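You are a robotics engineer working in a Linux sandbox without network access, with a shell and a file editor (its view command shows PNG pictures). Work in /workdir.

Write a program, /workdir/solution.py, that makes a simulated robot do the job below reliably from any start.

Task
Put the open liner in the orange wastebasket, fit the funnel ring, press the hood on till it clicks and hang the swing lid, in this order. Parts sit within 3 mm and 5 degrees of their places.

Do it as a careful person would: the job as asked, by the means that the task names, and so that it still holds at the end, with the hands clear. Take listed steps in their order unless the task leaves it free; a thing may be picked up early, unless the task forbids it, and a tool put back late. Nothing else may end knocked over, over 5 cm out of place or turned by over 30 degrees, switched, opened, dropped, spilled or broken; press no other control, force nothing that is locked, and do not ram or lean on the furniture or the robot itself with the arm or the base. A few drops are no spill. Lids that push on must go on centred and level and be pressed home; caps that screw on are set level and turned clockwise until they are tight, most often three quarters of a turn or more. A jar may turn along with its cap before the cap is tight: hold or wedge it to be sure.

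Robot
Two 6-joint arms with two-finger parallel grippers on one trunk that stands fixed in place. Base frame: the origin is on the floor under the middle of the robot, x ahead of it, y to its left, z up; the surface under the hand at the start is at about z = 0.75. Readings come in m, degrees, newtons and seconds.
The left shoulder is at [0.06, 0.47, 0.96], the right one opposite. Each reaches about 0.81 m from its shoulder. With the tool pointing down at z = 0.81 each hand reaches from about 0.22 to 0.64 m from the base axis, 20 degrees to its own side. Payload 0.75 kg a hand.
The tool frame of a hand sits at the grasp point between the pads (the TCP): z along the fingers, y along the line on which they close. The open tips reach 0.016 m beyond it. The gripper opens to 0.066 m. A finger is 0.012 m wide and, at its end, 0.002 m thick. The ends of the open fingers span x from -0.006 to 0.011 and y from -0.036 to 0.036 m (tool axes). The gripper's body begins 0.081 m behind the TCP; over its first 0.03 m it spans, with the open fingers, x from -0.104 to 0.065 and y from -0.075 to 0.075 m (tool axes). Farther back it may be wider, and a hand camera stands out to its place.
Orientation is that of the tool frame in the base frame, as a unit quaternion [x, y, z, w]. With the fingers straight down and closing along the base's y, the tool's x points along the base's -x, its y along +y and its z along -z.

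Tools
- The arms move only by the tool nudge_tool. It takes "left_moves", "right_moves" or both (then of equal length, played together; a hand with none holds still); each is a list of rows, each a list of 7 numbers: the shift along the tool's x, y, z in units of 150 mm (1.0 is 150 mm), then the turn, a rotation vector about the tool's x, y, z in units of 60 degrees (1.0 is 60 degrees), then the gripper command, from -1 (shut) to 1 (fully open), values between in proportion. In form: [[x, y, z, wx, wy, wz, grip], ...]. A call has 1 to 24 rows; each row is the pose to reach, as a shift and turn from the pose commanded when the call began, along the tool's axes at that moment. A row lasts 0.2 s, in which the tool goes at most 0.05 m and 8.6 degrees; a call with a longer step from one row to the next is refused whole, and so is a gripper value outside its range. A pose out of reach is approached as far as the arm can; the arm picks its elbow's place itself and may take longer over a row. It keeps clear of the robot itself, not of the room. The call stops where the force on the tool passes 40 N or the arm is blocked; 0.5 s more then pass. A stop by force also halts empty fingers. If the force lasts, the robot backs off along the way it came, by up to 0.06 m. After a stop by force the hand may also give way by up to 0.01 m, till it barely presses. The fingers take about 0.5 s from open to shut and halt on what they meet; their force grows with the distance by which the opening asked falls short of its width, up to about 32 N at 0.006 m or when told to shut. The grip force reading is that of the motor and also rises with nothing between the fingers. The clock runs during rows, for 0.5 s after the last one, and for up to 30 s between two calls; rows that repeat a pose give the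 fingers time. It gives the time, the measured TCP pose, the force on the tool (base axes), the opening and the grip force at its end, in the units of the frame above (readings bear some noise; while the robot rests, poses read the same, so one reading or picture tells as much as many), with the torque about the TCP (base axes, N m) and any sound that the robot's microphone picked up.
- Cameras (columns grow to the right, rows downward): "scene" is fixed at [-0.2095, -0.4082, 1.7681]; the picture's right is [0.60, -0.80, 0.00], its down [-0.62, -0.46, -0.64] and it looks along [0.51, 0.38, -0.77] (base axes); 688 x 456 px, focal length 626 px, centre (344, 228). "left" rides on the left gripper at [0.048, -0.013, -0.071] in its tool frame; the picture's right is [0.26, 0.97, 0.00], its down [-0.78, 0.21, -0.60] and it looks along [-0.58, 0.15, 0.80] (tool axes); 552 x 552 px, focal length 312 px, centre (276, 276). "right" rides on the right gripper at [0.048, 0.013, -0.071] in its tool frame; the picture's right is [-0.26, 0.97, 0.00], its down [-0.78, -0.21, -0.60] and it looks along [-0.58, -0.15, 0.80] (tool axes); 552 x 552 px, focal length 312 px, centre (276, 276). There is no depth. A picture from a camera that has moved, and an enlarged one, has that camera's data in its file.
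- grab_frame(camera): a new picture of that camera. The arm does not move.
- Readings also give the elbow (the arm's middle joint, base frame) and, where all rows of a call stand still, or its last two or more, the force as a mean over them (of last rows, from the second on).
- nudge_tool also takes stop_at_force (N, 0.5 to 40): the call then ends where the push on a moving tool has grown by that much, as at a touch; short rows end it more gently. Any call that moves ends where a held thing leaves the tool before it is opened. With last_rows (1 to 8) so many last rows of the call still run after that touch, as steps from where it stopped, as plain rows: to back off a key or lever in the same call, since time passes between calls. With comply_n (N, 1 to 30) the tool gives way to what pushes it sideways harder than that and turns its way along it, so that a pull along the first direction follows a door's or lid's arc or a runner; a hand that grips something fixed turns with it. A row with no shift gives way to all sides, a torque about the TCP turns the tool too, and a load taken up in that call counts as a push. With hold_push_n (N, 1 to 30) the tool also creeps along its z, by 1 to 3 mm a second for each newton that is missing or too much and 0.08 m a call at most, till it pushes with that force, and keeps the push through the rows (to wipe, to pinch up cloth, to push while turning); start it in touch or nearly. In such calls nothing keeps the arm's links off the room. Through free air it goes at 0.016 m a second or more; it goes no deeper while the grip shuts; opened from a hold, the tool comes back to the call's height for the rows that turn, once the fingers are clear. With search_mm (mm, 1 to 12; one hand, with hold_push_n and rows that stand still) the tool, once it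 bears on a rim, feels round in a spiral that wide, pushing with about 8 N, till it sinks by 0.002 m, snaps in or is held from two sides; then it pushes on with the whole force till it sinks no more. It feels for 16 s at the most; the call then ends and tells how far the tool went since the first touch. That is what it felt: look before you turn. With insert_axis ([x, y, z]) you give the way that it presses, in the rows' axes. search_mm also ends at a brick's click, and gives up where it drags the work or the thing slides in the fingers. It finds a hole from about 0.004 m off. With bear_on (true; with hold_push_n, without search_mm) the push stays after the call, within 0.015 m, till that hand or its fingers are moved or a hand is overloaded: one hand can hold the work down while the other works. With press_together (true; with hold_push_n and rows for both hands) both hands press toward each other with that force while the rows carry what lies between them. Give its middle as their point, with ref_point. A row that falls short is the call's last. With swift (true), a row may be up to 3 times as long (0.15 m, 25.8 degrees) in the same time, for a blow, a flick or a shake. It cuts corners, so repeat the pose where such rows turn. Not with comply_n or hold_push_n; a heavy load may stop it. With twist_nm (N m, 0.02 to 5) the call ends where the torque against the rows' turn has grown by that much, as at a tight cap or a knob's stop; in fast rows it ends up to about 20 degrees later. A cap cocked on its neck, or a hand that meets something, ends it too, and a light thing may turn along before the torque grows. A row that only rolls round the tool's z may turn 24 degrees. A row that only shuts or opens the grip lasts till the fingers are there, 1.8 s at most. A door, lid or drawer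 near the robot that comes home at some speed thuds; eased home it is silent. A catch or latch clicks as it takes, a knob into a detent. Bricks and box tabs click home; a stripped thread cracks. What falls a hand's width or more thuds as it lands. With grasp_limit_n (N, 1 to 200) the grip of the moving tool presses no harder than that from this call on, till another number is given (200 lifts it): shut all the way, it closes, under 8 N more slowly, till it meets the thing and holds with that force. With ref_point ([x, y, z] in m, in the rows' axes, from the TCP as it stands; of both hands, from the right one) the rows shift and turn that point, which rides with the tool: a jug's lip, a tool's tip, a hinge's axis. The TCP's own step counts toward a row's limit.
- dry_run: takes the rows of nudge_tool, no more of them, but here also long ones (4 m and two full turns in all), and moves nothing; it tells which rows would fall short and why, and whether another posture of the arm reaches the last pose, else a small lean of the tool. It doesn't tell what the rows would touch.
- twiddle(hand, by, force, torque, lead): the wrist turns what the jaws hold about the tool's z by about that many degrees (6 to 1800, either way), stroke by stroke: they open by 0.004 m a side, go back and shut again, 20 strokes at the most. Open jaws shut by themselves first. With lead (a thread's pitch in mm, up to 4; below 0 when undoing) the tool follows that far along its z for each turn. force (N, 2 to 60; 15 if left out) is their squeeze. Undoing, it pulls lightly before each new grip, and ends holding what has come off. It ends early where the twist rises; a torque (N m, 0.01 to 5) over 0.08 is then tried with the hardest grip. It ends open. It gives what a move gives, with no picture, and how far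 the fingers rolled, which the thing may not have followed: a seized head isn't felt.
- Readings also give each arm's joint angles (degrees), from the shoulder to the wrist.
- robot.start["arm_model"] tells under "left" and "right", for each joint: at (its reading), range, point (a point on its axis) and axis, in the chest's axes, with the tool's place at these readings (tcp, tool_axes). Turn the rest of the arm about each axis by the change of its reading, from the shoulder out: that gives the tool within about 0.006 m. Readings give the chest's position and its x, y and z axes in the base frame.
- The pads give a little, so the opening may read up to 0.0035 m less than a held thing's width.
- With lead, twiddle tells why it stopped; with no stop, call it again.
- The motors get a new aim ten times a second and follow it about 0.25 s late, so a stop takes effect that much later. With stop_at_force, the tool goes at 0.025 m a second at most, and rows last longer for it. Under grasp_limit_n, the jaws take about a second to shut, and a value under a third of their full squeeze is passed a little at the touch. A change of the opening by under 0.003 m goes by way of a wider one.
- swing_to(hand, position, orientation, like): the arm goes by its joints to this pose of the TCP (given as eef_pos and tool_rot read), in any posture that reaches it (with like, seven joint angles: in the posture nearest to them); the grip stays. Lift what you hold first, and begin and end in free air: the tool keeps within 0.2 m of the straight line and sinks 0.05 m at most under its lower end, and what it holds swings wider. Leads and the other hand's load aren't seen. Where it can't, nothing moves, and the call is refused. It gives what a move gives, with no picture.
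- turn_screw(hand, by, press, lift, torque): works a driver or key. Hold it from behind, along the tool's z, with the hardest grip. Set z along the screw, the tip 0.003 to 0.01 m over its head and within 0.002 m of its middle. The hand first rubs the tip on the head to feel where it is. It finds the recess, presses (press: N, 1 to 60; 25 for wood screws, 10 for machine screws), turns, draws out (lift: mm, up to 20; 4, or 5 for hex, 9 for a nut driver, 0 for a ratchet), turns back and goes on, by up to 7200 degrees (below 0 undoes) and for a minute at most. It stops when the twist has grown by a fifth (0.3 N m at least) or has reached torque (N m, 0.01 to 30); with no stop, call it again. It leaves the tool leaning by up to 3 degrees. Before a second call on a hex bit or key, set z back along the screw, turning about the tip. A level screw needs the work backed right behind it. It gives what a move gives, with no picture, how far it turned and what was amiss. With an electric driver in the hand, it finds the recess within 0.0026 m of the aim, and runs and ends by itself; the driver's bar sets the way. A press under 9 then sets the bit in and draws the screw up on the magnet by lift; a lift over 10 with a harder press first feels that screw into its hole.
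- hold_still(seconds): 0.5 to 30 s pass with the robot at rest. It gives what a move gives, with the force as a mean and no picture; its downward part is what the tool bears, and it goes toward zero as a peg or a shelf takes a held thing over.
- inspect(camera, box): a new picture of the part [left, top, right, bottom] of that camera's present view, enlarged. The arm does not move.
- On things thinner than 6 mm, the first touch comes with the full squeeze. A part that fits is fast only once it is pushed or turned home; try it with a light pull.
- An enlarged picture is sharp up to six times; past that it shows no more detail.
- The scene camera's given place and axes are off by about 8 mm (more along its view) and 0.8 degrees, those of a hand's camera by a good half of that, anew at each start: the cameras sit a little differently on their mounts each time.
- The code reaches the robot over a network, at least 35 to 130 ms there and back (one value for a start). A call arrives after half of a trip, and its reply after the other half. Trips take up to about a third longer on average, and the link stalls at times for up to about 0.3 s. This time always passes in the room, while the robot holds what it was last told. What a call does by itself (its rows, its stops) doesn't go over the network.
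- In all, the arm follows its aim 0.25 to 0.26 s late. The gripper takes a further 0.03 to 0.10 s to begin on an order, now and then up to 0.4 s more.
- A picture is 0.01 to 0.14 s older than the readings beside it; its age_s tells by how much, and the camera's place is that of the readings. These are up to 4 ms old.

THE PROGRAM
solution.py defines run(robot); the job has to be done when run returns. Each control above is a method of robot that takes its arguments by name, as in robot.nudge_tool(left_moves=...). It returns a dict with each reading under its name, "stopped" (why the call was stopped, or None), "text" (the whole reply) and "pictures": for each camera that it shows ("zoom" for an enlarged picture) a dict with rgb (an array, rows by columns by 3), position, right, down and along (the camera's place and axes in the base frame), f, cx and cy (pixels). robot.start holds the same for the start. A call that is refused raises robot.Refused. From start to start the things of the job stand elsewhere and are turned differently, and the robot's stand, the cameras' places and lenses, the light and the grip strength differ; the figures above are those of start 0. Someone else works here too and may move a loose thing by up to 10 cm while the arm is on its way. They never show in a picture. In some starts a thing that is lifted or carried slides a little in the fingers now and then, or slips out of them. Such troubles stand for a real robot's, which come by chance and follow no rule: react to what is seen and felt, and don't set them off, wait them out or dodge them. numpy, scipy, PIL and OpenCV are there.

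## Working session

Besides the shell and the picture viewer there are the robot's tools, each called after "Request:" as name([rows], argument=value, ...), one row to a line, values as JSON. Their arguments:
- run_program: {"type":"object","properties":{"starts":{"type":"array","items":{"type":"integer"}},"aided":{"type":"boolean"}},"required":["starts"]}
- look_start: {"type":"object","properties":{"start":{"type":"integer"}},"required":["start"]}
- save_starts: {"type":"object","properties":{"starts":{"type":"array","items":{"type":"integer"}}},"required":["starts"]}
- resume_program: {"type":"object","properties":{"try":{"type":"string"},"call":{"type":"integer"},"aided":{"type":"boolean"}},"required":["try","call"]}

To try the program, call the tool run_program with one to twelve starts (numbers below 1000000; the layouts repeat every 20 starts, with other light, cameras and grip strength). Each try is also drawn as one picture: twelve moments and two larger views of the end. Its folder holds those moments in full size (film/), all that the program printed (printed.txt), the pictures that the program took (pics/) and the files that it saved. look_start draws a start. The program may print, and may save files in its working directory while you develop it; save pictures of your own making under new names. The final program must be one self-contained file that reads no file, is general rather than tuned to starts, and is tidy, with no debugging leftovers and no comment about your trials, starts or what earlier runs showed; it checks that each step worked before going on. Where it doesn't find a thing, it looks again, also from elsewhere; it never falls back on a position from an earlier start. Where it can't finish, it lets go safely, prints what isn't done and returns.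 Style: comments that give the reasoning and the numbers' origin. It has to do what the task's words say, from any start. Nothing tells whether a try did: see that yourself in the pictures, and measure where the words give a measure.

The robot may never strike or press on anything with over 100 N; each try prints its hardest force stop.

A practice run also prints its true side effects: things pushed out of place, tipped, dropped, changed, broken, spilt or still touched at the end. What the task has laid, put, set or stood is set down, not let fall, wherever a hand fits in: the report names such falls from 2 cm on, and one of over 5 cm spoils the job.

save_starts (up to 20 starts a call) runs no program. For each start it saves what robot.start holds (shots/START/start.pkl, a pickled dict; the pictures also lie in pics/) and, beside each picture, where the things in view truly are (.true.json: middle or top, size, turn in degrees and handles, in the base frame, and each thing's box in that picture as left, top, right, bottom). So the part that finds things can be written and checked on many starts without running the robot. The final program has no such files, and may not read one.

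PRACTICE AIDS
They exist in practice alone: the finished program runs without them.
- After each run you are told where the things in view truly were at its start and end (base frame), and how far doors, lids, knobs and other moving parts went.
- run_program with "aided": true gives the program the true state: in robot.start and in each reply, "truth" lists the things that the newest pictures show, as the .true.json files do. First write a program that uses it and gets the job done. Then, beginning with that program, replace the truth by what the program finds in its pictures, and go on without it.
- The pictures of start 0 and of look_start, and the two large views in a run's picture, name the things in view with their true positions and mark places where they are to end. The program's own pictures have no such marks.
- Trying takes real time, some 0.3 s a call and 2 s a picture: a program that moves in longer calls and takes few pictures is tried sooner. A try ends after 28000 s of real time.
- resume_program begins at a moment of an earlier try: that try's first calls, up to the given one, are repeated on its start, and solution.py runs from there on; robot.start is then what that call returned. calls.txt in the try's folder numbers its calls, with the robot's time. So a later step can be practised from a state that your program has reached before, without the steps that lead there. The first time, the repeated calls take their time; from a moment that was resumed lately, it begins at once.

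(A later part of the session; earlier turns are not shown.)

```bash
cd /workdir; cat src/c_arm.py src/d_rig.py
```

```text
# ---------------------------------------------------------------- arms

class Linkage:
    """Kinematics of one arm, sized from robot.start["arm_model"].

    The six angles turn about z, y, y, z, y, z of an arm that points straight up at zero.
    """

    def __init__(self, start, hand):
        model = start["arm_model"][hand]
        chest = from_axes(*start["chest axes"], start["chest position"])
        joints = [0, 1, 3, 4, 5, 6]  # the model's third joint is a dummy without travel
        _, shoulder, elbow, _, wrist, _ = np.array(model["point"])[joints]
        self.base = chest @ shift(*shoulder)
        self.upper, self.fore, self.palm = np.linalg.norm(
            np.diff([shoulder, elbow, wrist, model["tcp"]], axis=0), axis=1)
        # The upper arm is cranked forward; the left arm counts its three rolls the other way.
        self.crank = np.arccos(unit(elbow - shoulder)[2]) - model["at"][1] * DEG
        mirror = np.sign(model["axis"][0][2])
        self.limits = np.sort(np.array(model["range"])[joints].T * (mirror, 1, 1, mirror, 1, mirror), 0) * DEG

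    def frames(self, angles):
        """Frames after each of the six joints; the last one is the tool's."""
        a = angles
        steps = (spin(z=a[0]), spin(y=a[1]),
                 pose(self.upper * np.array([np.sin(self.crank), 0, np.cos(self.crank)]), (0, a[2], 0)),
                 spin(z=a[3]), pose((0, 0, self.fore), (0, a[4], 0)), pose((0, 0, self.palm), (0, 0, a[5])))
        return list(itertools.accumulate(steps, np.matmul, initial=self.base))[1:]

    def tool(self, angles):
        return self.frames(angles)[-1]

    def levers(self, angles):
        """The lever that a downward force at the tool has on each joint."""
        frames = self.frames(angles)
        return np.array([frame[:3, axis] @ np.cross((frames[5] - frame)[:3, 3], (0, 0, -1))
                         for frame, axis in zip(frames, (2, 1, 1, 2, 1, 2))])

    def angles(self, tool):
        """Joint angles with the elbow up and the wrist bent down, or None out of reach."""
        tool = inverse(self.base) @ tool
        x, y, z = tool[:3, 3] - self.palm * tool[:3, 2]
        bend = (x * x + y * y + z * z - self.upper ** 2 - self.fore ** 2) / (2 * self.upper * self.fore)
        if abs(bend) > 1.01:
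            return None
        bend = np.arccos(np.clip(bend, -1, 1))
        waist = np.arctan2(y, x)
        lean = np.arctan2(np.hypot(x, y), z) - np.arctan2(self.fore * np.sin(bend), self.upper + self.fore * np.cos(bend))
        wrist = (spin(y=-lean - bend) @ spin(z=-waist) @ tool)[:3, :3]
        return np.array([waist, lean - self.crank, bend + self.crank, np.arctan2(wrist[1, 2], wrist[0, 2]),
                         np.arccos(np.clip(wrist[2, 2], -1, 1)), np.arctan2(wrist[2, 1], -wrist[2, 0])])

    def solve(self, tool):
        """As angles, but None also near a joint's limit, the stretched arm or the robot's body."""
        angles = self.angles(tool)
        if angles is None or angles[2] < self.crank + 12 * DEG or angles[4] < 15 * DEG:
            return None
        # The robot keeps its hands off its platform and its arms' feet; dry runs showed by how much.
        x, y, z = apply(tool, HULL).T
        if (((x < 0.195) & (z < 0.835)) | ((np.hypot(x - self.base[0, 3], y - self.base[1, 3]) < 0.11) & (z < 1))).any():
            return None
        return angles if ((angles > self.limits[0] + 7 * DEG) & (angles < self.limits[1] - 7 * DEG)).all() else None


class Trouble(Exception):
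    """A step did not work out; the text says how."""


# The joints are soft and have friction. Measured: each gives by SAG for a metre of lever, and
# slides only while its command leads by LEAD, plus LEAD_BY_LEVER for a metre of lever.
SAG = np.array([0, 2.05, 1.43, 1.6, 1.6, 0]) * DEG
LEAD = np.array([0.28, 0, 0.2, 0.2, 0.18, 0.35]) * DEG
LEAD_BY_LEVER = np.array([0, 1.45, 1.1, 0, 0, 0]) * DEG
FULL_OPENING = 0.066
DOWN = spin(y=np.pi)  # fingers down, closing along y
PARKING = (0.24, 0.45, 1.14)  # high, and ahead of the shoulder (left hand; mirrored for the right)


class Hand:
    """One arm. All poses here are true ones: the readings are corrected by `error`."""

    def __init__(self, rig, name):
        self.rig, self.name = rig, name
        self.side = 1 if name == "left" else -1
        self.linkage = Linkage(rig.reading, name)
        self.error = np.zeros(6)  # true minus read joint angles, learnt from the pictures
        self.aim = self.read()  # joint angles last asked for
        self.bias, self.drag = np.zeros(6), np.zeros(6)  # sag and friction beyond the model, here and now
        self.opening = FULL_OPENING  # opening last commanded
        self.mount, self.mount_quality = camera_mount(name, rig.reading["pictures"][name])

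    def as_read(self):
        reading = self.rig.reading
        return pose(reading[self.name + "_eef_pos"], Rotation.from_quat(reading[self.name + "_tool_rot"]).as_rotvec())

    def read(self):
        return self.linkage.angles(self.as_read())

    def tool(self):
        return self.linkage.tool(self.read() + self.error)

    def width(self):
        return self.rig.reading[self.name + "_gripper_width"]

    def looking(self, eye, target, up):
        """Tool pose that puts the camera at eye, with the target 18 degrees above the picture's
        middle, where the fingers do not hide it."""
        along = unit(np.subtract(target, eye))
        right = unit(np.cross(along, up))
        return from_axes(right, np.cross(along, right), along, eye) @ spin(x=-18 * DEG) @ inverse(self.mount)

    def angles_for(self, tool):
        angles = self.linkage.angles(tool)
        if angles is None:
            raise Trouble(f"a pose is out of the {self.name} hand's reach")
        return angles - self.error

    def sag(self, angles):
        return SAG * self.linkage.levers(angles)

    def rows(self, path):
        """Rows for nudge_tool that lead through these joint angles, with the sag made good."""
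        origin, *tools = (self.linkage.tool(angles - self.sag(angles)) for angles in (self.aim, *path))
        return [[*map(float, offset(origin, tool) / np.repeat([0.15, 60 * DEG], 3)),
                 2 * float(self.opening) / FULL_OPENING - 1] for tool in tools]

    def play(self, path, **options):
        for k in range(0, len(path), 24):
            self.rig.send({self: path[k:k + 24]}, **options)

    def timed(self, corners, pace):
        """Joint angles for each 0.2 s along the corners, at pace times 0.15 m and 35 degrees a second."""
        path = np.concatenate([corners[:1]] + [np.linspace(a, b, 9)[1:] for a, b in zip(corners, corners[1:])])
        tools = [self.linkage.tool(angles) for angles in path]
        steps = np.array([offset(a, b) for a, b in zip(tools, tools[1:])]).reshape(-1, 2, 3)
        clock = np.r_[0, np.cumsum((np.linalg.norm(steps, axis=2) / (0.03, 7 * DEG)).max(1) / pace + 1e-6)]
        ticks = np.linspace(0, clock[-1], int(clock[-1]) + 2)[1:]
        return np.array([np.interp(ticks, clock, joint) for joint in path.T]).T

    def move(self, waypoints, pace=1.0):
        self.play(self.timed([self.aim, *waypoints], pace))

    def go(self, tool, pace=1.0):
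        self.move([self.angles_for(tool)], pace)

    def glide(self, tool, pace=0.5):
        """As go, but in a straight line."""
        start = self.tool()
        self.move([self.angles_for(moved(start, offset(start, tool) * share))
                   for share in (0.25, 0.5, 0.75, 1)], pace)

    def drawn_back(self, tool):
        """The waypoint above and behind a pose by which the hand comes and goes, if it is in reach."""
        ways = [self.linkage.solve(shift(z=up) @ tool @ shift(z=-0.05)) for up in (0.07, 0.04, 0.01)]
        return [angles - self.error for angles in ways if angles is not None][:1]

    def park(self):
        parking = self.angles_for(shift(*np.multiply(PARKING, (1, self.side, 1))) @ DOWN)
        if np.abs(parking - self.aim)[:5].max() > 3 * DEG:
            low = self.tool()[2, 3] < 1.08
            self.move(self.drawn_back(self.tool()) * int(low) + [np.r_[parking[:5], self.aim[5]]])
        # Rows count from the robot's last command, which a stop leaves unknown. Free air tells it.
        if np.abs(self.aim - self.read()).max() > 1.5 * DEG:
            print("  resync", (self.aim - self.read()) / DEG)  #D
            self.aim = self.read()
        self.bias, self.drag = np.zeros(6), np.zeros(6)

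    def visit(self, tool):
        """Goes to a pose by way of the parking place, where the wide hand has room to roll."""
        self.park()
        goal = self.angles_for(tool)
        self.move([np.r_[self.aim[:5], goal[5]]], 1.2)
        self.move(self.drawn_back(tool) + [goal])

    def grip(self, opening, **options):
        self.opening = opening
        self.play([self.aim] * 4, **options)

    def step(self, goal, pace, free):
        """A precise move to joint angles, good to about 1 mm. The command leads each joint by what
        its friction takes, and lets off at the end, or the joint would creep on.

        What a move through free air misses by goes half into the next one's lead.
        """
        here = self.read()
        course = np.sign(goal - here) * (np.abs(goal - here) > 0.08 * DEG)
        lead = self.bias + course * (LEAD + LEAD_BY_LEVER * np.abs(self.linkage.levers(goal)) + self.drag)
        path = [here, *self.timed([here, goal], pace), goal, goal, goal]
        self.play([angles + lead for angles in path] + [goal + self.bias])
        if free:
            miss = np.clip(goal - self.read(), -0.6 * DEG, 0.6 * DEG) * (np.abs(goal - here) > 0.25 * DEG) / 4
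            self.bias, self.drag = self.bias + miss, self.drag + course * miss

    def follow(self, tool, pace=0.1, free=False):
        """Goes precisely along a straight line, in steps of 25 mm at most."""
        start = self.tool()
        way = offset(start, tool)
        for share in np.linspace(0, 1, int(np.linalg.norm(way[:3]) / 0.025) + 2)[1:]:
            self.step(self.angles_for(moved(start, way * share)), pace, free)

    def land(self, tool, pace=0.2):
        """As follow, through free air, with up to three more steps to get within 0.8 mm sideways."""
        for _ in range(4):
            self.follow(tool, pace, free=True)
            if np.linalg.norm((self.tool() - tool)[:3, 3] * (1, 1, 0.5)) < 0.8 * MM:
                break


# ---------------------------------------------------------------- seeing with the hands

WORK_AREA = ((0.14, 0.7), (-0.77, 0.63))
# Camera places and the points looked at (left hand; mirrored for the right) for searching the
# table: high, and on the robot's side of the clutter at the back.
LOOKOUTS = [((0.25, 0.42, 1.24), (0.38, 0.4, 0.76)), ((0.25, 0.22, 1.24), (0.4, 0.16, 0.78)),
            ((0.32, 0.1, 1.2), (0.44, -0.02, 0.83)), ((0.38, 0.3, 1.24), (0.5, 0.25, 0.78)),
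            ((0.18, 0.3, 1.2), (0.26, 0.2, 0.78)), ((0.36, 0.55, 1.22), (0.45, 0.58, 0.76))]
UNCALIBRATED = (0.01,) * 3 + (3 * DEG,) * 3
CALIBRATED = (4 * MM,) * 3 + (1.2 * DEG,) * 3


class Rig:
    """The robot, its hands and what is known about the parts' places."""

    def __init__(self, robot):
        self.robot, self.reading = robot, robot.start
        self.hands = [Hand(self, name) for name in HANDS]
        self.left, self.right = self.hands
        self.spots = []  # x, y and yaw of each place where a part has stood
        self.spot_of = {}  # part's name -> index of its present spot
        self.snapped = False  # whether the microphone has heard something snap home
        self.sightings = []  # (hand, read joint angles, index of the spot, part in the tool frame)

    def other(self, hand):
        return self.right if hand is self.left else self.left

    def place(self, shape):
        x, y, yaw = self.spots[self.spot_of[shape.name]]
        return shift(x, y, TABLE) @ spin(z=yaw)

    def new_spot(self, shape, frame):
        """Notes that a part has come to stand elsewhere."""
        self.spot_of[shape.name] = len(self.spots)
        self.spots.append(np.r_[frame[:2, 3], heading(frame)])

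    def send(self, paths, **options):
        """Moves one hand or both; paths gives the joint angles for each of their rows."""
        try:
            self.reading = self.robot.nudge_tool(
                **{hand.name + "_moves": hand.rows(path) for hand, path in paths.items()}, **options)
        except self.robot.Refused as refusal:
            raise Trouble(f"a move was refused ({refusal})") from None
        self.snapped |= "snap" in str(self.reading.get("heard"))
        short = any(np.abs(path[-1] - hand.read()).max() > 8 * DEG for hand, path in paths.items())
        for hand, path in paths.items():
            # After a stop, or a row that fell short, the robot's command is where the tool is.
            hand.aim = hand.read() + hand.sag(hand.read()) if self.reading["stopped"] or short else np.array(path[-1])
        if self.reading["stopped"] or short:
            raise Trouble(f"a move ended early ({self.reading['stopped'] or 'out of reach'})")

    def rest(self, seconds=0.5):
        self.reading = self.robot.hold_still(seconds=seconds)

    def picture(self, hand, around=None, radius=0.125):
        """A new picture of the hand's camera, enlarged to a ball around a point if one is given."""
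        camera = hand.tool() @ hand.mount
        if around is None:
            data = self.robot.grab_frame(camera=hand.name)["pictures"][hand.name]
            if hand.mount_quality < 0.9 and hand.width() > FULL_OPENING - 0.6 * MM:
                hand.mount, hand.mount_quality = max(
                    (hand.mount, hand.mount_quality), camera_mount(hand.name, data), key=lambda m: m[1])
                camera = hand.tool() @ hand.mount
        else:
            lens = self.robot.start["pictures"][hand.name]
            size = len(lens["rgb"])
            x, y, z = apply(inverse(camera), around)
            half = int(np.clip(1.1 * lens["f"] * radius / z, 70, size / 2))
            u, v = np.clip(np.array([x, y]) * lens["f"] / z + size / 2, half, size - half).astype(int).tolist()
            data = self.robot.inspect(camera=hand.name, box=[u - half, v - half, u + half, v + half])["pictures"]["zoom"]
        known = sum(sighting[0] is hand for sighting in self.sightings) > 2
        return Picture(data, Body(camera, CALIBRATED if known else UNCALIBRATED),
                       [apply(inverse(camera) @ h.tool(), gripper_surface(h.width())) for h in self.hands])

    def calibrate(self):
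        """Fits the joints' errors and the spots to the sightings so far.

        Constant joint offsets explain the readings' error to about 1 mm and 0.3 degrees.
        """
        spread = np.tile([0.4, 0.8, 0.8, 2.5, 2.5, 2.5], 2) * DEG

        def misfit(values):
            errors, spots = values[:12].reshape(2, 6), values[12:].reshape(-1, 3)
            return np.concatenate([values[:12] / spread] + [
                offset(shift(*spots[number, :2], TABLE) @ spin(z=spots[number, 2]),
                       hand.linkage.tool(angles + errors[self.hands.index(hand)]) @ seen)
                / np.repeat([1.5 * MM, 0.6 * DEG], 3) for hand, angles, number, seen in self.sightings])

        values = np.concatenate([hand.error for hand in self.hands] + self.spots)
        for _ in range(2):
            miss = misfit(values)
            weight = (1 + (miss / 2) ** 2) ** -0.25
            jacobian = np.array([misfit(values + 1e-6 * e) - miss for e in np.eye(len(values))]).T / 1e-6
            values = values - np.linalg.lstsq(jacobian * weight[:, None], miss * weight, rcond=1e-9)[0]
        self.left.error, self.right.error = values[:12].reshape(2, 6)
        self.spots = list(values[12:].reshape(-1, 3))

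    def record(self, hand, picture, part):
        """Learns from a part that stands upright on the table; returns its pose as this hand sees it."""
        name, seen = part.shape.name, part.pose
        if name in self.spot_of:
            seen = same_way(seen, self.place(part.shape))
            step = offset(self.place(part.shape), seen)
        if (name not in self.spot_of or np.hypot(*step[:2]) > 3 * picture.camera.doubt[0]
                or abs(step[5]) > 3 * picture.camera.doubt[5]):
            self.new_spot(part.shape, seen)
        in_tool = hand.mount @ inverse(picture.camera.pose) @ seen
        self.sightings.append((hand, hand.read(), self.spot_of[name], in_tool))
        self.calibrate()
        picture.camera.pose = hand.tool() @ hand.mount
        print("  seen", hand.name, name, self.spot_of[name], fmt(offset(self.place(part.shape), hand.tool() @ in_tool)))  #D
        return hand.tool() @ in_tool

    def search(self, hand, shapes, looks=1):
        """Looks from one lookout after the other, at least `looks`, till all shapes are found.

        Returns those that were not.
        """
        missing = list(shapes)
        self.other(hand).park()
        hand.park()
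        for number, lookout in enumerate(LOOKOUTS):
            if not missing and number >= looks:
                break
            hand.opening = FULL_OPENING
            hand.go(hand.looking(*np.multiply(lookout, (1, hand.side, 1)), up=(-1, 0, 0)))
            picture = self.picture(hand)
            for shape in shapes:
                part = recognise(picture, shape, WORK_AREA, [self.place(shape)] if shape.name in self.spot_of else [])
                if part:
                    self.record(hand, picture, part)
                    missing = [other for other in missing if other is not shape]
        hand.park()
        return missing

    def relocate(self, hand, shape, picture):
        """Fits a part that should stand near its last place to the picture, and learns from that.

        Returns its pose as this hand sees it; the picture's camera is left to go with that pose.
        """
        last, camera, fits = self.place(shape), picture.camera.pose, []
        for x, y in ((0, 0), (1, 0), (-1, 0), (0, 1), (0, -1)):
            picture.camera.pose, part = camera, Body(last @ shift(0.01 * x, 0.01 * y), STANDING, shape)
            fit([picture], [part])
            support, count = picture.support(part)
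            print("  relocate %.2f/%d" % (support, count), fmt(offset(last, part.pose)))  #D
            fits.append((support * (count > 60), part, picture.camera.pose))
            if max(entry[0] for entry in fits) > (0.85 if len(fits) < 3 else 0.75):
                break
        support, part, picture.camera.pose = max(fits, key=lambda entry: entry[0])
        if support < 0.62 or np.abs(offset(last, part.pose)[:2]).max() > 0.025:
            raise Trouble(f"the {shape.name} is not where it was")
        return same_way(self.record(hand, picture, part), last)
```

```bash
cd /workdir; cat src/e_plan.py
```

```text
# ---------------------------------------------------------------- choosing grips and views

# Heights of the parts' feet in the finished basket: its floor is 4 mm thick, the ring's 2.5 mm
# flange lies on the 150 mm rim, the hood's plate on the flange, and the pins in the notches.
SEAT = {LINER: 4 * MM, RING: 127.5 * MM, HOOD: 137 * MM, LID: 156.8 * MM}
# Heights of the feet on the way: 3 cm over what is to be crossed; the ring droops by up to 5 cm.
TRAVEL = {LINER: 0.935, RING: 0.975, HOOD: 0.94, LID: 0.965}
LOOK_BACK = shift(z=-0.11)  # from here the hand's camera shows the whole part that it is about to grip

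# A pinch: where the fingers' end goes (mm, part frame), the heading along which they close, their
# slant from the vertical, the thickness between them (mm), and a cost for being less firm.
Pinch = collections.namedtuple("Pinch", "point closing slant thickness cost")
# A plan: `grip` is the tool in the part's frame, `turn` the part's turn from source to goal, or
# None if it cannot stay upright on the way.
Plan = collections.namedtuple("Plan", "hand shape pinch grip source goal turn cost")


def pinches(shape, lean):
    """The ways to pinch a part. The hand may lean along the pinched wall, since the pads stay flat."""
    if shape is LINER:
        # Pinched in the middle of a wall, the liner bends and hangs 20 degrees askew; next to a corner
        # it hangs nearly straight. A hand that leans over the corner has to stay farther from it.
        for side in (1, -1):
            gap = 12 + 22 * max(0, np.tan(side * lean))
            cost = (gap - 12) / 3 + abs(lean) / (6 * DEG)  # a leaning finger also meets the basket's rim sooner
            for slant in (0, -8):  # slanted, a finger gets between liner and basket more easily
                yield Pinch((side * (60.8 - gap), 46.8, 121), 90, slant, 1.5, cost - slant / 2)
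                yield Pinch((60.1, -side * (47.5 - gap), 121), 0, slant, 1.5, cost - slant / 2 + 1)
    elif shape is RING:
        # The slope leaves upright fingers only 3 mm of the flange. Slanted ones get deep enough
        # for the outer one to prop up the funnel, once the ring has drooped to 51 to 58 degrees.
        for (slant, depth), along in itertools.product(((40, 16), (35, 13.5), (30, 11)), (0, -20, 20)):
            inward, z = depth * np.sin(slant * DEG), 23.75 - depth * np.cos(slant * DEG)
            cost = (40 - slant) / 4 + abs(along) / 8
            yield Pinch((along, 58.1 - inward, z), 90, slant, 7, cost)
            yield Pinch((70.6 - inward, along, z), 0, slant, 7, cost + 0.5)
    elif shape is HOOD:
        yield Pinch((61.7, 0, 30), 0, 0, 4.9, 0)  # a gable
    else:
        yield Pinch((0, 0, 32.5), 90, 0, 5.4, 0)  # the tab, across
        yield Pinch((0, 0, 33), 0, 0, 43.2, 2)  # and along


def grips(shape):
    """Pinches, their tool poses in the part's frame and their leans."""
    for lean, half, flip in itertools.product(np.arange(-56, 57, 8) * DEG, (0, np.pi), (0, np.pi)):
        for pinch in pinches(shape, lean):
            wall = spin(z=half) @ shift(*np.multiply(pinch.point, MM)) @ spin(z=(pinch.closing - 90) * DEG)
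            yield pinch, wall @ spin(x=-pinch.slant * DEG) @ spin(y=lean) @ spin(z=flip) @ DOWN @ inverse(TIP), abs(lean)


def clearance(points, shape, frame):
    """Least distance of points from the box round a part."""
    local = apply(inverse(frame), points) - (0, 0, shape.size[2] / 2)
    return np.linalg.norm(np.maximum(np.abs(local) - shape.size * (1, 1, 0.5), 0), axis=1).min()


def raised(frame, height):
    """The pose with its origin at this height."""
    return shift(z=height - frame[2, 3]) @ frame


def carry_path(plan):
    """Poses of a part on its way from over its source to over its goal."""
    start, end = (raised(frame, TRAVEL[plan.shape]) for frame in (plan.source, plan.goal))
    if plan.turn is None:  # the joints take the shortest way, and the part is lifted by as much as it dips
        ends = [plan.hand.angles_for(frame @ plan.grip) + plan.hand.error for frame in (start, end)]
        frames = [plan.hand.linkage.tool(angles) @ inverse(plan.grip) for angles in np.linspace(*ends, 13)]
        return [shift(z=start[2, 3] - apply(frame, plan.shape.points)[:, 2].min()) @ frame for frame in frames]
    # It turns late, away from the clutter.
    turn = plan.turn + (heading(end) - heading(start) - plan.turn + np.pi) % (2 * np.pi) - np.pi
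    return [shift(*(end - start)[:3, 3] * share) @ about(start[:3, 3], (0, 0, turn * share ** 1.5)) @ start
            for share in np.linspace(0, 1, 13)]


def solve_path(hand, tools):
    """Joint angles along tool poses, or None if the arm cannot follow them without a jump."""
    path = []
    for tool in tools:
        path.append(hand.linkage.solve(tool))
        if path[-1] is None or np.abs(path[-1] - path[-2:][0]).max() > 60 * DEG:
            return None


def over_rim(tool, opening):
    """How high the fingers' backs pass over the basket's rim; the tool pose is in the basket's frame."""
    backs = [(np.linspace(*FINGER_EDGES[0], 30) + (0, opening / 2, 0)) * (x, y, 1) for x in (-0.5, 1) for y in (-1, 1)]
    backs = apply(tool, np.concatenate(backs))
    return backs[(np.abs(backs[:, :2]) > (71.8 * MM, 59.3 * MM)).any(1), 2].min(initial=1) - BASKET.size[2]


def crowding(shape, frame, pinch, grip, obstacles):
    """Cost of gripping or releasing a part at frame, for the hand's nearness to other things."""
    tool = frame @ grip
    hull, body = apply(tool, HULL), apply(frame, shape.points[::10])
    tips = apply(tool @ TIP, [(0, side * (pinch.thickness / 2 + 20) * MM, 0) for side in (-1, 1)])
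    around = np.r_[hull, tips, apply(tool @ LOOK_BACK, HULL)]
    room = min([hull[:, 2].min() - TABLE] + [
        clearance(around, *other) for other in obstacles if clearance(frame[None, :3, 3], *other) > 0.02])
    # The clutter is behind the parts, so the hand should not jut out beyond its part.
    jut = hull[:, 0].max() - body[:, 0].max() if frame[2, 3] < TABLE + MM else -1
    return max(0, jut + 0.01) / 0.012 + max(0, 0.03 - room) / 0.007 if room > 8 * MM else np.inf


def plan_transfer(hands, shape, source, target, obstacles):
    """Chooses hand, grip and turn for taking a part from source to target; None if there is no way."""
    options, height = [], TRAVEL[shape]
    for hand, (pinch, grip, lean) in itertools.product(hands, grips(shape)):
        pick = source @ grip
        ends = solve_path(hand, [pick @ LOOK_BACK, pick, raised(source, height) @ grip])
        for half in (0, np.pi) * (ends is not None):
            goal = target @ spin(z=half)
            over = solve_path(hand, [raised(goal, height) @ grip, goal @ grip])
            # An elbow bent by 28 degrees leaves 2 cm of reach for lining the part up.
            if over is None or over[:, 2].min() < hand.linkage.crank + 28 * DEG:
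                continue
            stretch = max(0, 55 * DEG - np.r_[ends, over][:, 2].min())
            grazing = max(0, (pick @ hand.mount)[2, 2] + 0.65)  # the camera should look down on the part
            cost = (pinch.cost + (lean / (22 * DEG)) ** 2 + stretch / (8 * DEG) + 12 * grazing
                    + sum(crowding(shape, frame, pinch, grip, obstacles) for frame in (source, goal)))
            if shape is LINER and np.linalg.norm((source - target)[:3, 3]) < 0.03:  # it stands in the basket
                cost += max(0, 4 - over_rim(shift(z=SEAT[LINER]) @ inverse(target) @ pick, 7.5 * MM) / MM)
            turn = (heading(goal) - heading(source) + np.pi) % (2 * np.pi) - np.pi
            options += [Plan(hand, shape, pinch, grip, source, goal, way, cost + (5 if way is None else abs(way) / (150 * DEG)))
                        for way in (turn, turn - np.copysign(2 * np.pi, turn), None) if cost < np.inf]
    for plan in sorted(options, key=lambda plan: plan.cost):
        path = [source] + carry_path(plan) + [plan.goal]
        if solve_path(plan.hand, [frame @ plan.grip for frame in path]) is not None:
            return plan
    return None


def plan_route(hands, shape, source, seat, obstacles, spots, front):
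    """The direct transfer to the seat or, if that is much more awkward, one by way of a free spot.

    The table is known to be there from x = front on. Returns the transfers, none if there is no way.
    """
    direct = plan_transfer(hands, shape, source, seat, obstacles)
    best = (direct.cost, [direct]) if direct else (np.inf, [])
    regrip = 8  # what a second grip costs
    for (x, y), yaw, aside in itertools.product(spots, np.arange(0, 180, 20) * DEG, (0, -0.04)):
        halt = shift(x, y + aside * np.sign(y - seat[1, 3]), TABLE) @ spin(z=yaw)
        halt[0, 3] += min(0, front - apply(halt, shape.points)[:, 0].min())  # as near to the robot as is safe
        if best[0] < regrip + 3 or min(clearance(apply(halt, shape.points), *other) for other in obstacles) < 0.02:
            continue
        second = plan_transfer(hands, shape, halt, seat, obstacles)
        first = second and second.cost + regrip < best[0] and plan_transfer(hands, shape, source, halt, obstacles)
        if first and first.cost + second.cost + regrip < best[0]:
            best = (first.cost + second.cost + regrip, [first, second])
    return best[1]


def arm_points(hand, angles):
    """Points on the gripper's hull and along the forearm."""
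    frames = hand.linkage.frames(angles)
    return np.concatenate([apply(frames[5], HULL), apply(frames[5], [(0, -0.036, 0.016), (0, 0.036, 0.016)]),
                           np.linspace(frames[2][:3, 3], frames[4][:3, 3], 6)])


def plan_view(hand, bodies, target, elevations, busy, screens, other_eye, start=None):
    """The tool pose from which the hand's camera shows most of the bodies' contours, or None.

    The hand keeps clear of the busy points, also on its way from the joint angles start. Screens
    are triangles that hide things. A view at right angles to that from other_eye is preferred,
    since each camera judges depth poorly.
    """
    options = []
    for azimuth, elevation, distance, up in itertools.product(
            range(0, 360, 15), range(25, 66, 10), (0.28, 0.33, 0.39, 0.46), (1, -1)):
        eye = (shift(*target) @ spin(z=azimuth * DEG) @ spin(y=-elevation * DEG) @ shift(x=distance))[:3, 3]
        tool = hand.looking(eye, target, (0, 0, up))
        angles = hand.linkage.solve(tool)
        if angles is None or abs(angles[3]) > 100 * DEG:
            continue
        way = [angles] if start is None else np.linspace(angles, start, 5)[:-1]
        points = np.concatenate([arm_points(hand, step) for step in way])
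        room = np.linalg.norm(points[:, None] - busy, axis=2).min()
        # Behind the basket stand tall things; in front of it nothing is higher than 0.97 m.
        if points[:, 2].min() < 0.99 or points[points[:, 2] < 1.1, 0].max(initial=0) > target[0] + 0.03 or room < 0.07:
            continue
        square = np.linalg.norm(np.cross(unit(eye - target), unit(other_eye - target)))
        steep = max(0, elevations[0] - elevation, elevation - elevations[1])
        options.append(((0.5 if start is None else 2) * square - 2.5 * distance + 5 * min(room, 0.11) - 0.1 * abs(angles[3]) - steep / 40, tool))

    def merit(option):
        tool = option[1]
        camera, shares = tool @ hand.mount, []
        hiding = np.concatenate([*screens, apply(tool, gripper_surface(FULL_OPENING))])
        for body in bodies:
            index, contour = body.shape.visible((inverse(body.pose) @ camera)[:3, 3])
            rim = apply(body.pose, body.shape.points[index[contour]][::4])
            seen = apply(inverse(camera), rim)
            others = [apply(other.pose, other.shape.triangles) for other in bodies if other is not body]
            inside = (np.abs(seen[:, :2]) < 0.8 * seen[:, 2:]).all(1)
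            shares.append((inside & ~behind(np.concatenate([hiding, *others]), camera[:3, 3], rim)).mean())
        return option[0] + np.average(np.log(np.add(shares, 0.05)), weights=(2, 1))

    return max(sorted(options, key=lambda option: -option[0])[:25], key=merit, default=(0, None))[1]


def plan_nudge(hands, wall):
    """The hand and tool pose that lay one pad flat on the basket's rim from outside, or None.

    The frame wall has its origin where the finger ends and its y axis outward. The hand is wide
    open, so the other finger is in the ring's hole. A pad that overhangs a little pushes best.
    """
    options = []
    for hand, lean, slant, flip in itertools.product(hands, range(-48, 49, 8), (-8, 0, 8), (0, np.pi)):
        tool = (wall @ spin(x=-slant * DEG) @ shift(y=-FULL_OPENING / 2) @ spin(y=lean * DEG)
                @ spin(z=flip) @ DOWN @ inverse(TIP))
        path = solve_path(hand, [shift(z=up) @ shift(*out * wall[:3, 1]) @ tool
                                 for up, out in ((0.05, 0.02), (0, 0.02), (0, -0.005))])
        if path is not None:
            stretch = max(0, 55 * DEG - path[:, 2].min()) / (8 * DEG)
            jut = max(0, apply(tool, HULL)[:, 0].max() - wall[0, 3] - 0.06) / 0.02
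            options.append(((lean / 22) ** 2 + (slant + 8) / 6 + stretch + jut, hand, tool))
    return min(options, key=lambda option: option[0])[1:] if options else None


def plan_press(hands, hood):
    """Tool poses that set both hands' shut fingers on opposite points of the hood's plate, or None.

    The hood clicks only if it goes down level, and its middle is open, so it takes two hands.
    Each keeps 25 mm to its own side of an upright plane through the hood's middle.
    """
    planes = np.array([(np.sin(angle), np.cos(angle), 0) for angle in np.arange(-60, 61, 15) * DEG])
    options = []
    for x, y in itertools.product((0, -30, 30, -55, 55), (-57, 57)):
        choices = []
        for hand in hands:
            point = apply(hood, np.array([x * hand.side, y * hand.side, 18]) * MM)
            homeward = np.arctan2(*(hand.linkage.base[:3, 3] - point)[1::-1])
            costs, tools = [np.full(len(planes), np.inf)], [None]
            for lean, veer, roll in itertools.product(range(8, 57, 12), (-35, 0, 35), range(0, 360, 30)):
                tool = (shift(*point) @ spin(z=homeward + veer * DEG) @ spin(y=lean * DEG)
                        @ spin(z=roll * DEG) @ DOWN @ inverse(TIP))
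                hull = apply(tool, HULL)
                room = (hand.side * (hull - hood[:3, 3]) @ planes.T).min(0)
                # The fingers must not lean over the opening, where the gables are.
                if room.max() < 0.025 or tool[:3, 2] @ hood[:3, 1] * np.sign(y * hand.side) > 0.15:
                    continue
                angles = hand.linkage.solve(tool)
                if angles is not None and hand.linkage.solve(shift(z=0.03) @ tool) is not None:
                    stretch = max(0, 55 * DEG - angles[2]) / (8 * DEG)
                    jut = max(0, hull[:, 0].max() - hood[0, 3] - 0.08) / 0.02
                    costs.append(np.where(room < 0.025, np.inf, (lean / 25) ** 2 + stretch + jut + abs(x) / 60))
                    tools.append(tool)
            choices.append([(cost.min(), tools[cost.argmin()]) for cost in np.transpose(costs)])
        options += [(left[0] + right[0], [left[1], right[1]]) for left, right in zip(*choices)]
    cost, tools = min(options, key=lambda option: option[0])
    return tools if cost < np.inf else None
```

```bash
cd /workdir; sed -n 1,300p src/f_job.py
```

```text
# ---------------------------------------------------------------- how the parts go in

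def tipped(pivot, rise_x, rise_y):
    """A tilt about a low point (mm) that makes a part rise by these angles (degrees) along x and y."""
    return about(np.multiply(pivot, MM), np.array([rise_y, -rise_x, 0]) * DEG)


def way_in(shape, side, droop):
    """The poses, relative to its seat, through which a part goes in; it is lined up at the first.

    The arms are good to about 2 mm, the hood's and the lid's fits to 1.5 and 1.1 mm. So these
    go in tilted: the low end dips in with room to spare and slides up to its wall, which leaves
    the whole play for the high end. Should it slide too far, the light basket gives way.
    `side` has the signs (x, y) of the low end.
    """
    x, y = side
    if shape is LINER:
        # Leaning away from the outer finger, it leaves that 8 mm more room at the basket's rim.
        low = tipped((58 * x, 44.3 * y, 0), -3 * x, -3 * y)
        steps = [((0, 0, height), low) for height in (160, 3.5)]
    elif shape is RING:
        # The far edge is set on the rim; the near one follows till the finger under it nears the rim.
        low, last = (tipped((75 * x, 62.5 * y, 22.5), -x * angle, -y * angle) for angle in (droop, 6.5 if y else 5.5))
        steps = [((2 * x, 2 * y, 9), low), ((1.5 * x, 1.5 * y, -1), low), ((1.5 * x, 1.5 * y, -1), last)]
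    elif shape is HOOD:
        # The skirt is 15.5 mm deep, and the tilt lifts the next corners by 10.5 mm.
        low = tipped((76.5 * x, 64 * y, 0), -4 * x, -4.8 * y)
        steps = [((10 * x, 10 * y, 22), low), ((-2 * x, -2 * y, 6), low), ((-2 * x, -2 * y, 5), np.eye(4))]
    else:
        # The lid's ends meet the gables from 15 mm over the seat on; the tilt lifts one end by 12 mm.
        low = tipped((58.2 * x, 0, 22), -6 * x, 0)
        steps = [((-8 * x, 0, 21), low), ((1.8 * x, 0, 5), low), ((1.2 * x, 0, 1), np.eye(4))]
    return [shift(*np.multiply(step, MM)) @ tilt for step, tilt in steps]


# ---------------------------------------------------------------- the job

ORDER = (LINER, RING, HOOD, LID)
# How far a seated part may seem off: sideways and in height (mm), and about x, y and z (degrees).
# Liner and ring have play, and get the task's 3 mm less the measuring's error. Hood and lid have
# next to none: they are either home, or one end is up by 8 mm or more.
SEATED = {LINER: (2.6, 4, 3, 3, 4), RING: (2.6, 2.5, 1.6, 1.6, 3), HOOD: (6, 8, 3, 2.5, 4), LID: (5, 5, 6, 2.5, 3)}
TRIES = 5
CLOSELY = (2 * MM,) * 3 + (0.7 * DEG,) * 3
TRACKED = (2.5 * MM, 2.5 * MM, 1.5 * MM) + (0.1 * DEG, 0.1 * DEG, 0.7 * DEG)
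LYING = (8 * MM, 8 * MM, 3 * MM, 1 * DEG, 1 * DEG, 4 * DEG)
ROUGHLY = (5 * MM,) * 3 + (3 * DEG,) * 3
RETURNED = (1 * MM,) * 3 + (0.2 * DEG,) * 3  # a camera that has come back to a post
ON_TOOL = (0.3 * MM,) * 3 + (0.1 * DEG,) * 3  # a camera in the frame of its own hand
UNTOUCHED = (0.5 * MM, 0.5 * MM, 0.2 * MM, 0.1 * DEG, 0.1 * DEG, 0.2 * DEG)
NUDGED = (3 * MM, 3 * MM, 0.3 * MM, 0.3 * DEG, 0.3 * DEG, 1.5 * DEG)
NEAR_SEARCH = (11, 7, 5, 3, 2.5)


class Job:
    def __init__(self, robot):
        self.rig = Rig(robot)
        self.stack = BASKET  # the basket with all that is fitted to it, as one shape
        self.fitted = {}  # shape -> pose in the basket's frame
        self.loose = None  # that pose of the present part, once it has been let go on the basket
        self.plan = None  # of the part that is in a hand
        self.in_hand = None  # that part's pose in the tool frame
        self.trail = []  # joint angles by which it was carried
        self.nudges = 0  # how often it has been pushed since it was let go
        self.observer = None  # the hand that watches the basket
        self.posts = []  # its tool pose at each post, the present one first, and its readings' correction
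        self.basket = None  # the basket's pose as it sees it

    # ------------------------------------------------------------ finding

    def survey(self):
        """Looks for the basket and all parts, from enough places to calibrate both arms as well."""
        rig = self.rig
        for hand, shapes in ((rig.left, [BASKET, LINER, LID]), (rig.right, [BASKET, RING, HOOD])):
            rig.search(hand, shapes, looks=3)

    def find(self, shape):
        """Searches the whole table with one hand, then the other; tells whether the shape is there."""
        rig = self.rig
        side = rig.place(shape)[1, 3] if shape.name in rig.spot_of else 0
        return any(not rig.search(hand, [shape]) for hand in sorted(rig.hands, key=lambda hand: -hand.side * side))

    def seat(self, shape, basket):
        return basket @ shift(z=SEAT[shape])

    def whole(self, shape):
        """The basket with all that is on it."""
        if self.loose is None:
            return self.stack
        both = self.stack.joined(shape, self.loose)
        both.slack = 1.3 * MM  # the part's pose is known no better
        return both

    def obstacles(self, shape):
        return [(other, self.rig.place(other)) for other in (self.stack, *ORDER)
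                if other is not shape and other not in self.fitted and other.name in self.rig.spot_of]

    def choose_posts(self, plan):
        """Finds the free hand two posts from which its camera sees the part go in, since one view
        tells depth poorly."""
        rig, hand, shape = self.rig, plan.hand, plan.shape
        observer, basket = rig.other(hand), rig.place(BASKET)
        hover = raised(plan.goal, TRAVEL[shape]) if shape is LINER else shift(z=0.02) @ plan.goal
        way = carry_path(plan)[5:] + [plan.goal]
        busy = np.concatenate([np.r_[arm_points(hand, hand.linkage.angles(frame @ plan.grip)),
                                     apply(frame, shape.points[::20])] for frame in way])
        # The liner is tall and its slant shows best from the side; the rest is seen from above.
        height, elevations = (0.18, (25, 35)) if shape is LINER else (0.16, (35, 55))
        scene = ([Body(hover, FIXED, shape), Body(basket, FIXED, self.stack)], apply(basket, (0, 0, height)),
                 elevations, busy, [apply(hover @ plan.grip, gripper_surface(0.005))])
        first = plan_view(observer, *scene, (hover @ plan.grip @ hand.mount)[:3, 3])
        if first is None:
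            raise Trouble("there is no place from which to watch the basket")
        second = plan_view(observer, *scene, (first @ observer.mount)[:3, 3], observer.linkage.angles(first))
        hand.park()
        self.observer, self.basket, observer.opening = observer, basket, FULL_OPENING
        self.posts = [(view, None) for view in (first, second) if view is not None]

    def rounds(self):
        """Takes the observer to each post in turn, and yields the post once the arm is at rest."""
        for number, post in enumerate(self.posts):
            if number:
                self.observer.go(post[0])
            elif np.linalg.norm((post[0] - self.observer.tool())[:3, 3]) > 0.03:
                self.observer.visit(post[0])
            self.rig.rest()
            yield post
        self.posts.reverse()

    def fix_posts(self, shape):
        """Has the observer fix its own pose by the basket from each post, while nothing is in the way."""
        rig, observer, fixed = self.rig, self.observer, []
        for view, _ in self.rounds():
            picture = rig.picture(observer, apply(self.basket, (0, 0, 0.11)))
            seen = rig.relocate(observer, self.whole(shape), picture)
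            fixed.insert(0, (view, inverse(seen) @ picture.camera.pose @ inverse(observer.as_read() @ observer.mount)))
            print("  post", (apply(inverse(self.basket), (view @ observer.mount)[:3, 3]) / MM).round())  #D
        self.basket = rig.place(BASKET)
        self.posts = [(view, self.basket @ correction) for view, correction in fixed]

    # ------------------------------------------------------------ fetching

    def pick(self, plan):
        """Grips the part, looking again on the way down and just before the fingers close."""
        rig, hand, shape, source = self.rig, plan.hand, plan.shape, plan.source
        # Under the ring's flange, and between liner and basket, there is little room for a finger.
        play = 6 if shape is LINER and self.loose is not None else 16 if shape is RING else 24
        hand.opening = min(FULL_OPENING, (plan.pinch.thickness + play) * MM)
        hand.visit(source @ plan.grip @ LOOK_BACK)
        if self.loose is None and shape is not LINER:  # too little of the liner shows to learn from
            source = same_way(rig.relocate(hand, shape, rig.picture(hand)), source)
        else:
            source = self.confirm(hand, shape, source)
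        hand.glide(source @ plan.grip @ shift(z=-0.035))
        for attempt in range(3):
            found = self.confirm(hand, shape, source)
            if attempt and np.linalg.norm(offset(found @ plan.grip, hand.tool())[:3]) < 2.5 * MM:
                break
            source = found
            hand.land(source @ plan.grip)
        print("  landed", fmt(offset(found @ plan.grip, hand.tool())))  #D
        self.plan, self.in_hand, self.trail = plan._replace(source=found), inverse(plan.grip), []
        hand.grip(0)
        print("  width", hand.width(), rig.reading[hand.name + "_grasp_force"])  #D
        self.check_grip()
        if self.loose is None:
            hand.glide(shift(z=0.04) @ hand.tool(), 0.25)
        else:
            hand.follow(shift(z=0.024) @ hand.tool(), 0.2)
        hand.glide(raised(found, TRAVEL[shape]) @ plan.grip)
        self.check_grip()

    def confirm(self, hand, shape, frame):
        """Checks in a new picture that a part still lies near frame; returns the pose refined."""
        picture, fits = self.rig.picture(hand), []
        picture.camera.doubt = np.array(ON_TOOL)
        body, within = (shape, np.eye(4)) if self.loose is None else (self.whole(shape), self.loose)
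        for doubt, reaches in ((CLOSELY, NEAR_SEARCH), (LYING, WIDE_SEARCH)):
            part = Body(frame @ inverse(within), doubt, body)
            fit([picture], [part], reaches)
            fits.append((*picture.support(part), part.pose @ within))
            print("  confirm %.2f/%d" % fits[-1][:2], fmt(offset(frame, fits[-1][2])))  #D
            if fits[-1][0] > 0.8:
                break
        support, count, found = max(fits, key=lambda entry: entry[0])
        if support < 0.6 and count > 25:
            raise Trouble(f"the {shape.name} is not where it was")
        return found if count > 25 else frame

    def holding(self):
        """The pads give, so the opening reads a little under the part's thickness."""
        thickness = self.plan.pinch.thickness * MM
        return max(0.5 * MM, thickness - 5 * MM) < self.plan.hand.width() < thickness + 4 * MM

    def check_grip(self):
        if not self.holding():
            raise Trouble(f"the {self.plan.shape.name} is not in the fingers")

    def carry(self):
        """Takes the held part to over its goal."""
        plan = self.plan
        self.trail = [plan.hand.angles_for(frame @ plan.grip) for frame in carry_path(plan)]
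        plan.hand.move(self.trail, 0.6)
        self.check_grip()

    def set_down(self, frame):
        """Lowers the held part and lets it go."""
        plan = self.plan
        plan.hand.glide(shift(z=0.02) @ frame @ plan.grip, 0.3)
        plan.hand.follow(frame @ plan.grip)
        self.release()

    def release(self):
        """Opens the fingers by no more than there is room for, and takes the hand away."""
        shape, hand = self.plan.shape, self.plan.hand
        hand.grip(hand.width() + {LINER: 2.5, RING: 7}.get(shape, 12) * MM)
        self.plan = None
        # The fingers leave as straight up as their pads allow, since moving along the wall would drag
        # the part. The ring rests on the lower finger, which therefore leaves a little flatter.
        closing = hand.tool()[:3, 1]
        way = unit((0, 0, 1) - closing * closing[2]) - 0.27 * closing * np.sign(closing[2]) * (shape is RING)
        hand.follow(shift(*0.024 * unit(way)) @ hand.tool())
        hand.glide(shift(*0.015 * unit(way)) @ hand.tool(), 0.2)
        hand.opening = min(hand.opening + 0.01, FULL_OPENING)
        hand.park()

    def put_back(self):
        """After a mishap: a part that is still held goes back whence it came, and both hands get clear."""
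        plan = self.plan
        if plan and self.holding():
            hand = plan.hand
            if self.trail:
                hand.glide(raised(hand.tool(), hand.linkage.tool(self.trail[-1] + hand.error)[2, 3]), 0.25)
                nearest = np.abs(self.trail - hand.read()).max(1).argmin()
                hand.move(self.trail[nearest::-1], 0.6)
            self.set_down(plan.source)
            if plan.source[2, 3] < TABLE + 2 * MM:
                self.loose = None
        elif plan:
            self.release()
        for hand in self.rig.hands:
            if hand.tool()[2, 3] < 0.96:
                hand.glide(hand.tool() @ shift(z=-0.035), 0.2)
            hand.park()

    # ------------------------------------------------------------ fitting

    def measure(self, shape, starts, basket_doubt, doubt=ROUGHLY):
        """Fits a part, from the best of several first guesses, and the basket to new pictures.

        The observer has seen the basket uncovered from its posts, so its views are the reference.
        """
        rig, observer, pictures = self.rig, self.observer, []
        middle = apply(starts[0], (0, 0, shape.size[2] / 2)) * 0.6 + apply(self.basket, (0, 0, 0.1)) * 0.4
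        for _, correction in self.rounds():
            pictures.append(rig.picture(observer, middle, 0.125 + 0.4 * max(0, middle[2] - 0.9)))
            if correction is not None:
                pictures[-1].camera = Body(correction @ observer.as_read() @ observer.mount, RETURNED)
        watching = list(pictures)
        if self.plan and shape is not LINER:  # the liner fills the view of the hand that holds it
            pictures.append(rig.picture(self.plan.hand))
        cameras, fits = [picture.camera.pose for picture in pictures], []
        for start in starts:
            for picture, camera in zip(pictures, cameras):
                picture.camera.pose = camera
            bodies = part, stack = Body(start, doubt, shape), Body(self.basket, basket_doubt, self.stack)
            fit(pictures, bodies)
            fits.append((agreement(watching, part, bodies), agreement(watching, stack, bodies), part.pose, stack.pose))
            notes = (notes if len(fits) > 1 else []) + [(sum(fits[-1][:2]), len(fits), " ".join("%.2f/%d" % p.support(b, bodies) for p in pictures for b in bodies), "cam", fmt(offset(cameras[-1], pictures[-1].camera.pose)), "basket", fmt(offset(self.basket, stack.pose)))]  #D
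            if any(share > (0.76 if len(fits) < 3 else 0.66) and below > 0.55 for share, below, _, _ in fits):
                break
        *shares, frame, basket = max(fits, key=lambda entry: entry[0] + entry[1])
        print("  fit %d of" % len(fits), *max(notes)[1:]); keep(self, shape, pictures, cameras, starts, basket_doubt, frame, basket)  #D
        tint = max(colour_share(picture, Body(frame, FIXED, shape), [Body(basket, FIXED, self.stack)]) for picture in watching)
        print("  tint %.2f" % tint)  #D
        if shares[0] < 0.5 or shares[1] < 0.45 or tint < 0.3:
            raise Trouble(f"the {shape.name} and the basket do not show as they should")
        self.basket = basket
        return frame

    def measure_held(self, basket_doubt=UNTOUCHED, doubt=ROUGHLY):
        """As measure, for the part in the hand, which may have swung or slid about the pinch."""
        self.check_grip()
        plan, tool = self.plan, self.plan.hand.tool()
        pinch, frame = apply(tool @ TIP, (0, 0, -8 * MM)), tool @ self.in_hand
        # It droops about the pinched wall, by giving way, and swings about the closing line, by slipping.
        axis = unit(np.cross((0, 0, 1), tool[:3, 1])) * np.sign(tool[:3, 1] @ (frame[:3, 3] - pinch))
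        starts = [about(pinch, axis * droop * DEG) @ frame for droop in (0, 7, -7, 14, 21)]
        starts += [shift(z=-6 * MM) @ start for start in starts[:2]]
        starts += [about(pinch, tool[:3, 1] * swing * DEG) @ frame for swing in (-10, 10, -20, 20)]
        held = self.measure(plan.shape, starts[:1] if doubt is TRACKED else starts, basket_doubt, doubt)
        self.in_hand = inverse(plan.hand.tool()) @ held
        print("  in hand", fmt(offset(inverse(plan.grip), self.in_hand)), "at", fmt(offset(same_way(self.seat(plan.shape, self.basket), held), held)), plan.hand.width()); tru(self.rig.reading, plan.shape)  #D
        return held

    def tools_in(self):
        """The held part's poses on its way in, and the tool poses that bring it there."""
        plan, shape, tool = self.plan, self.plan.shape, self.plan.hand.tool()
```

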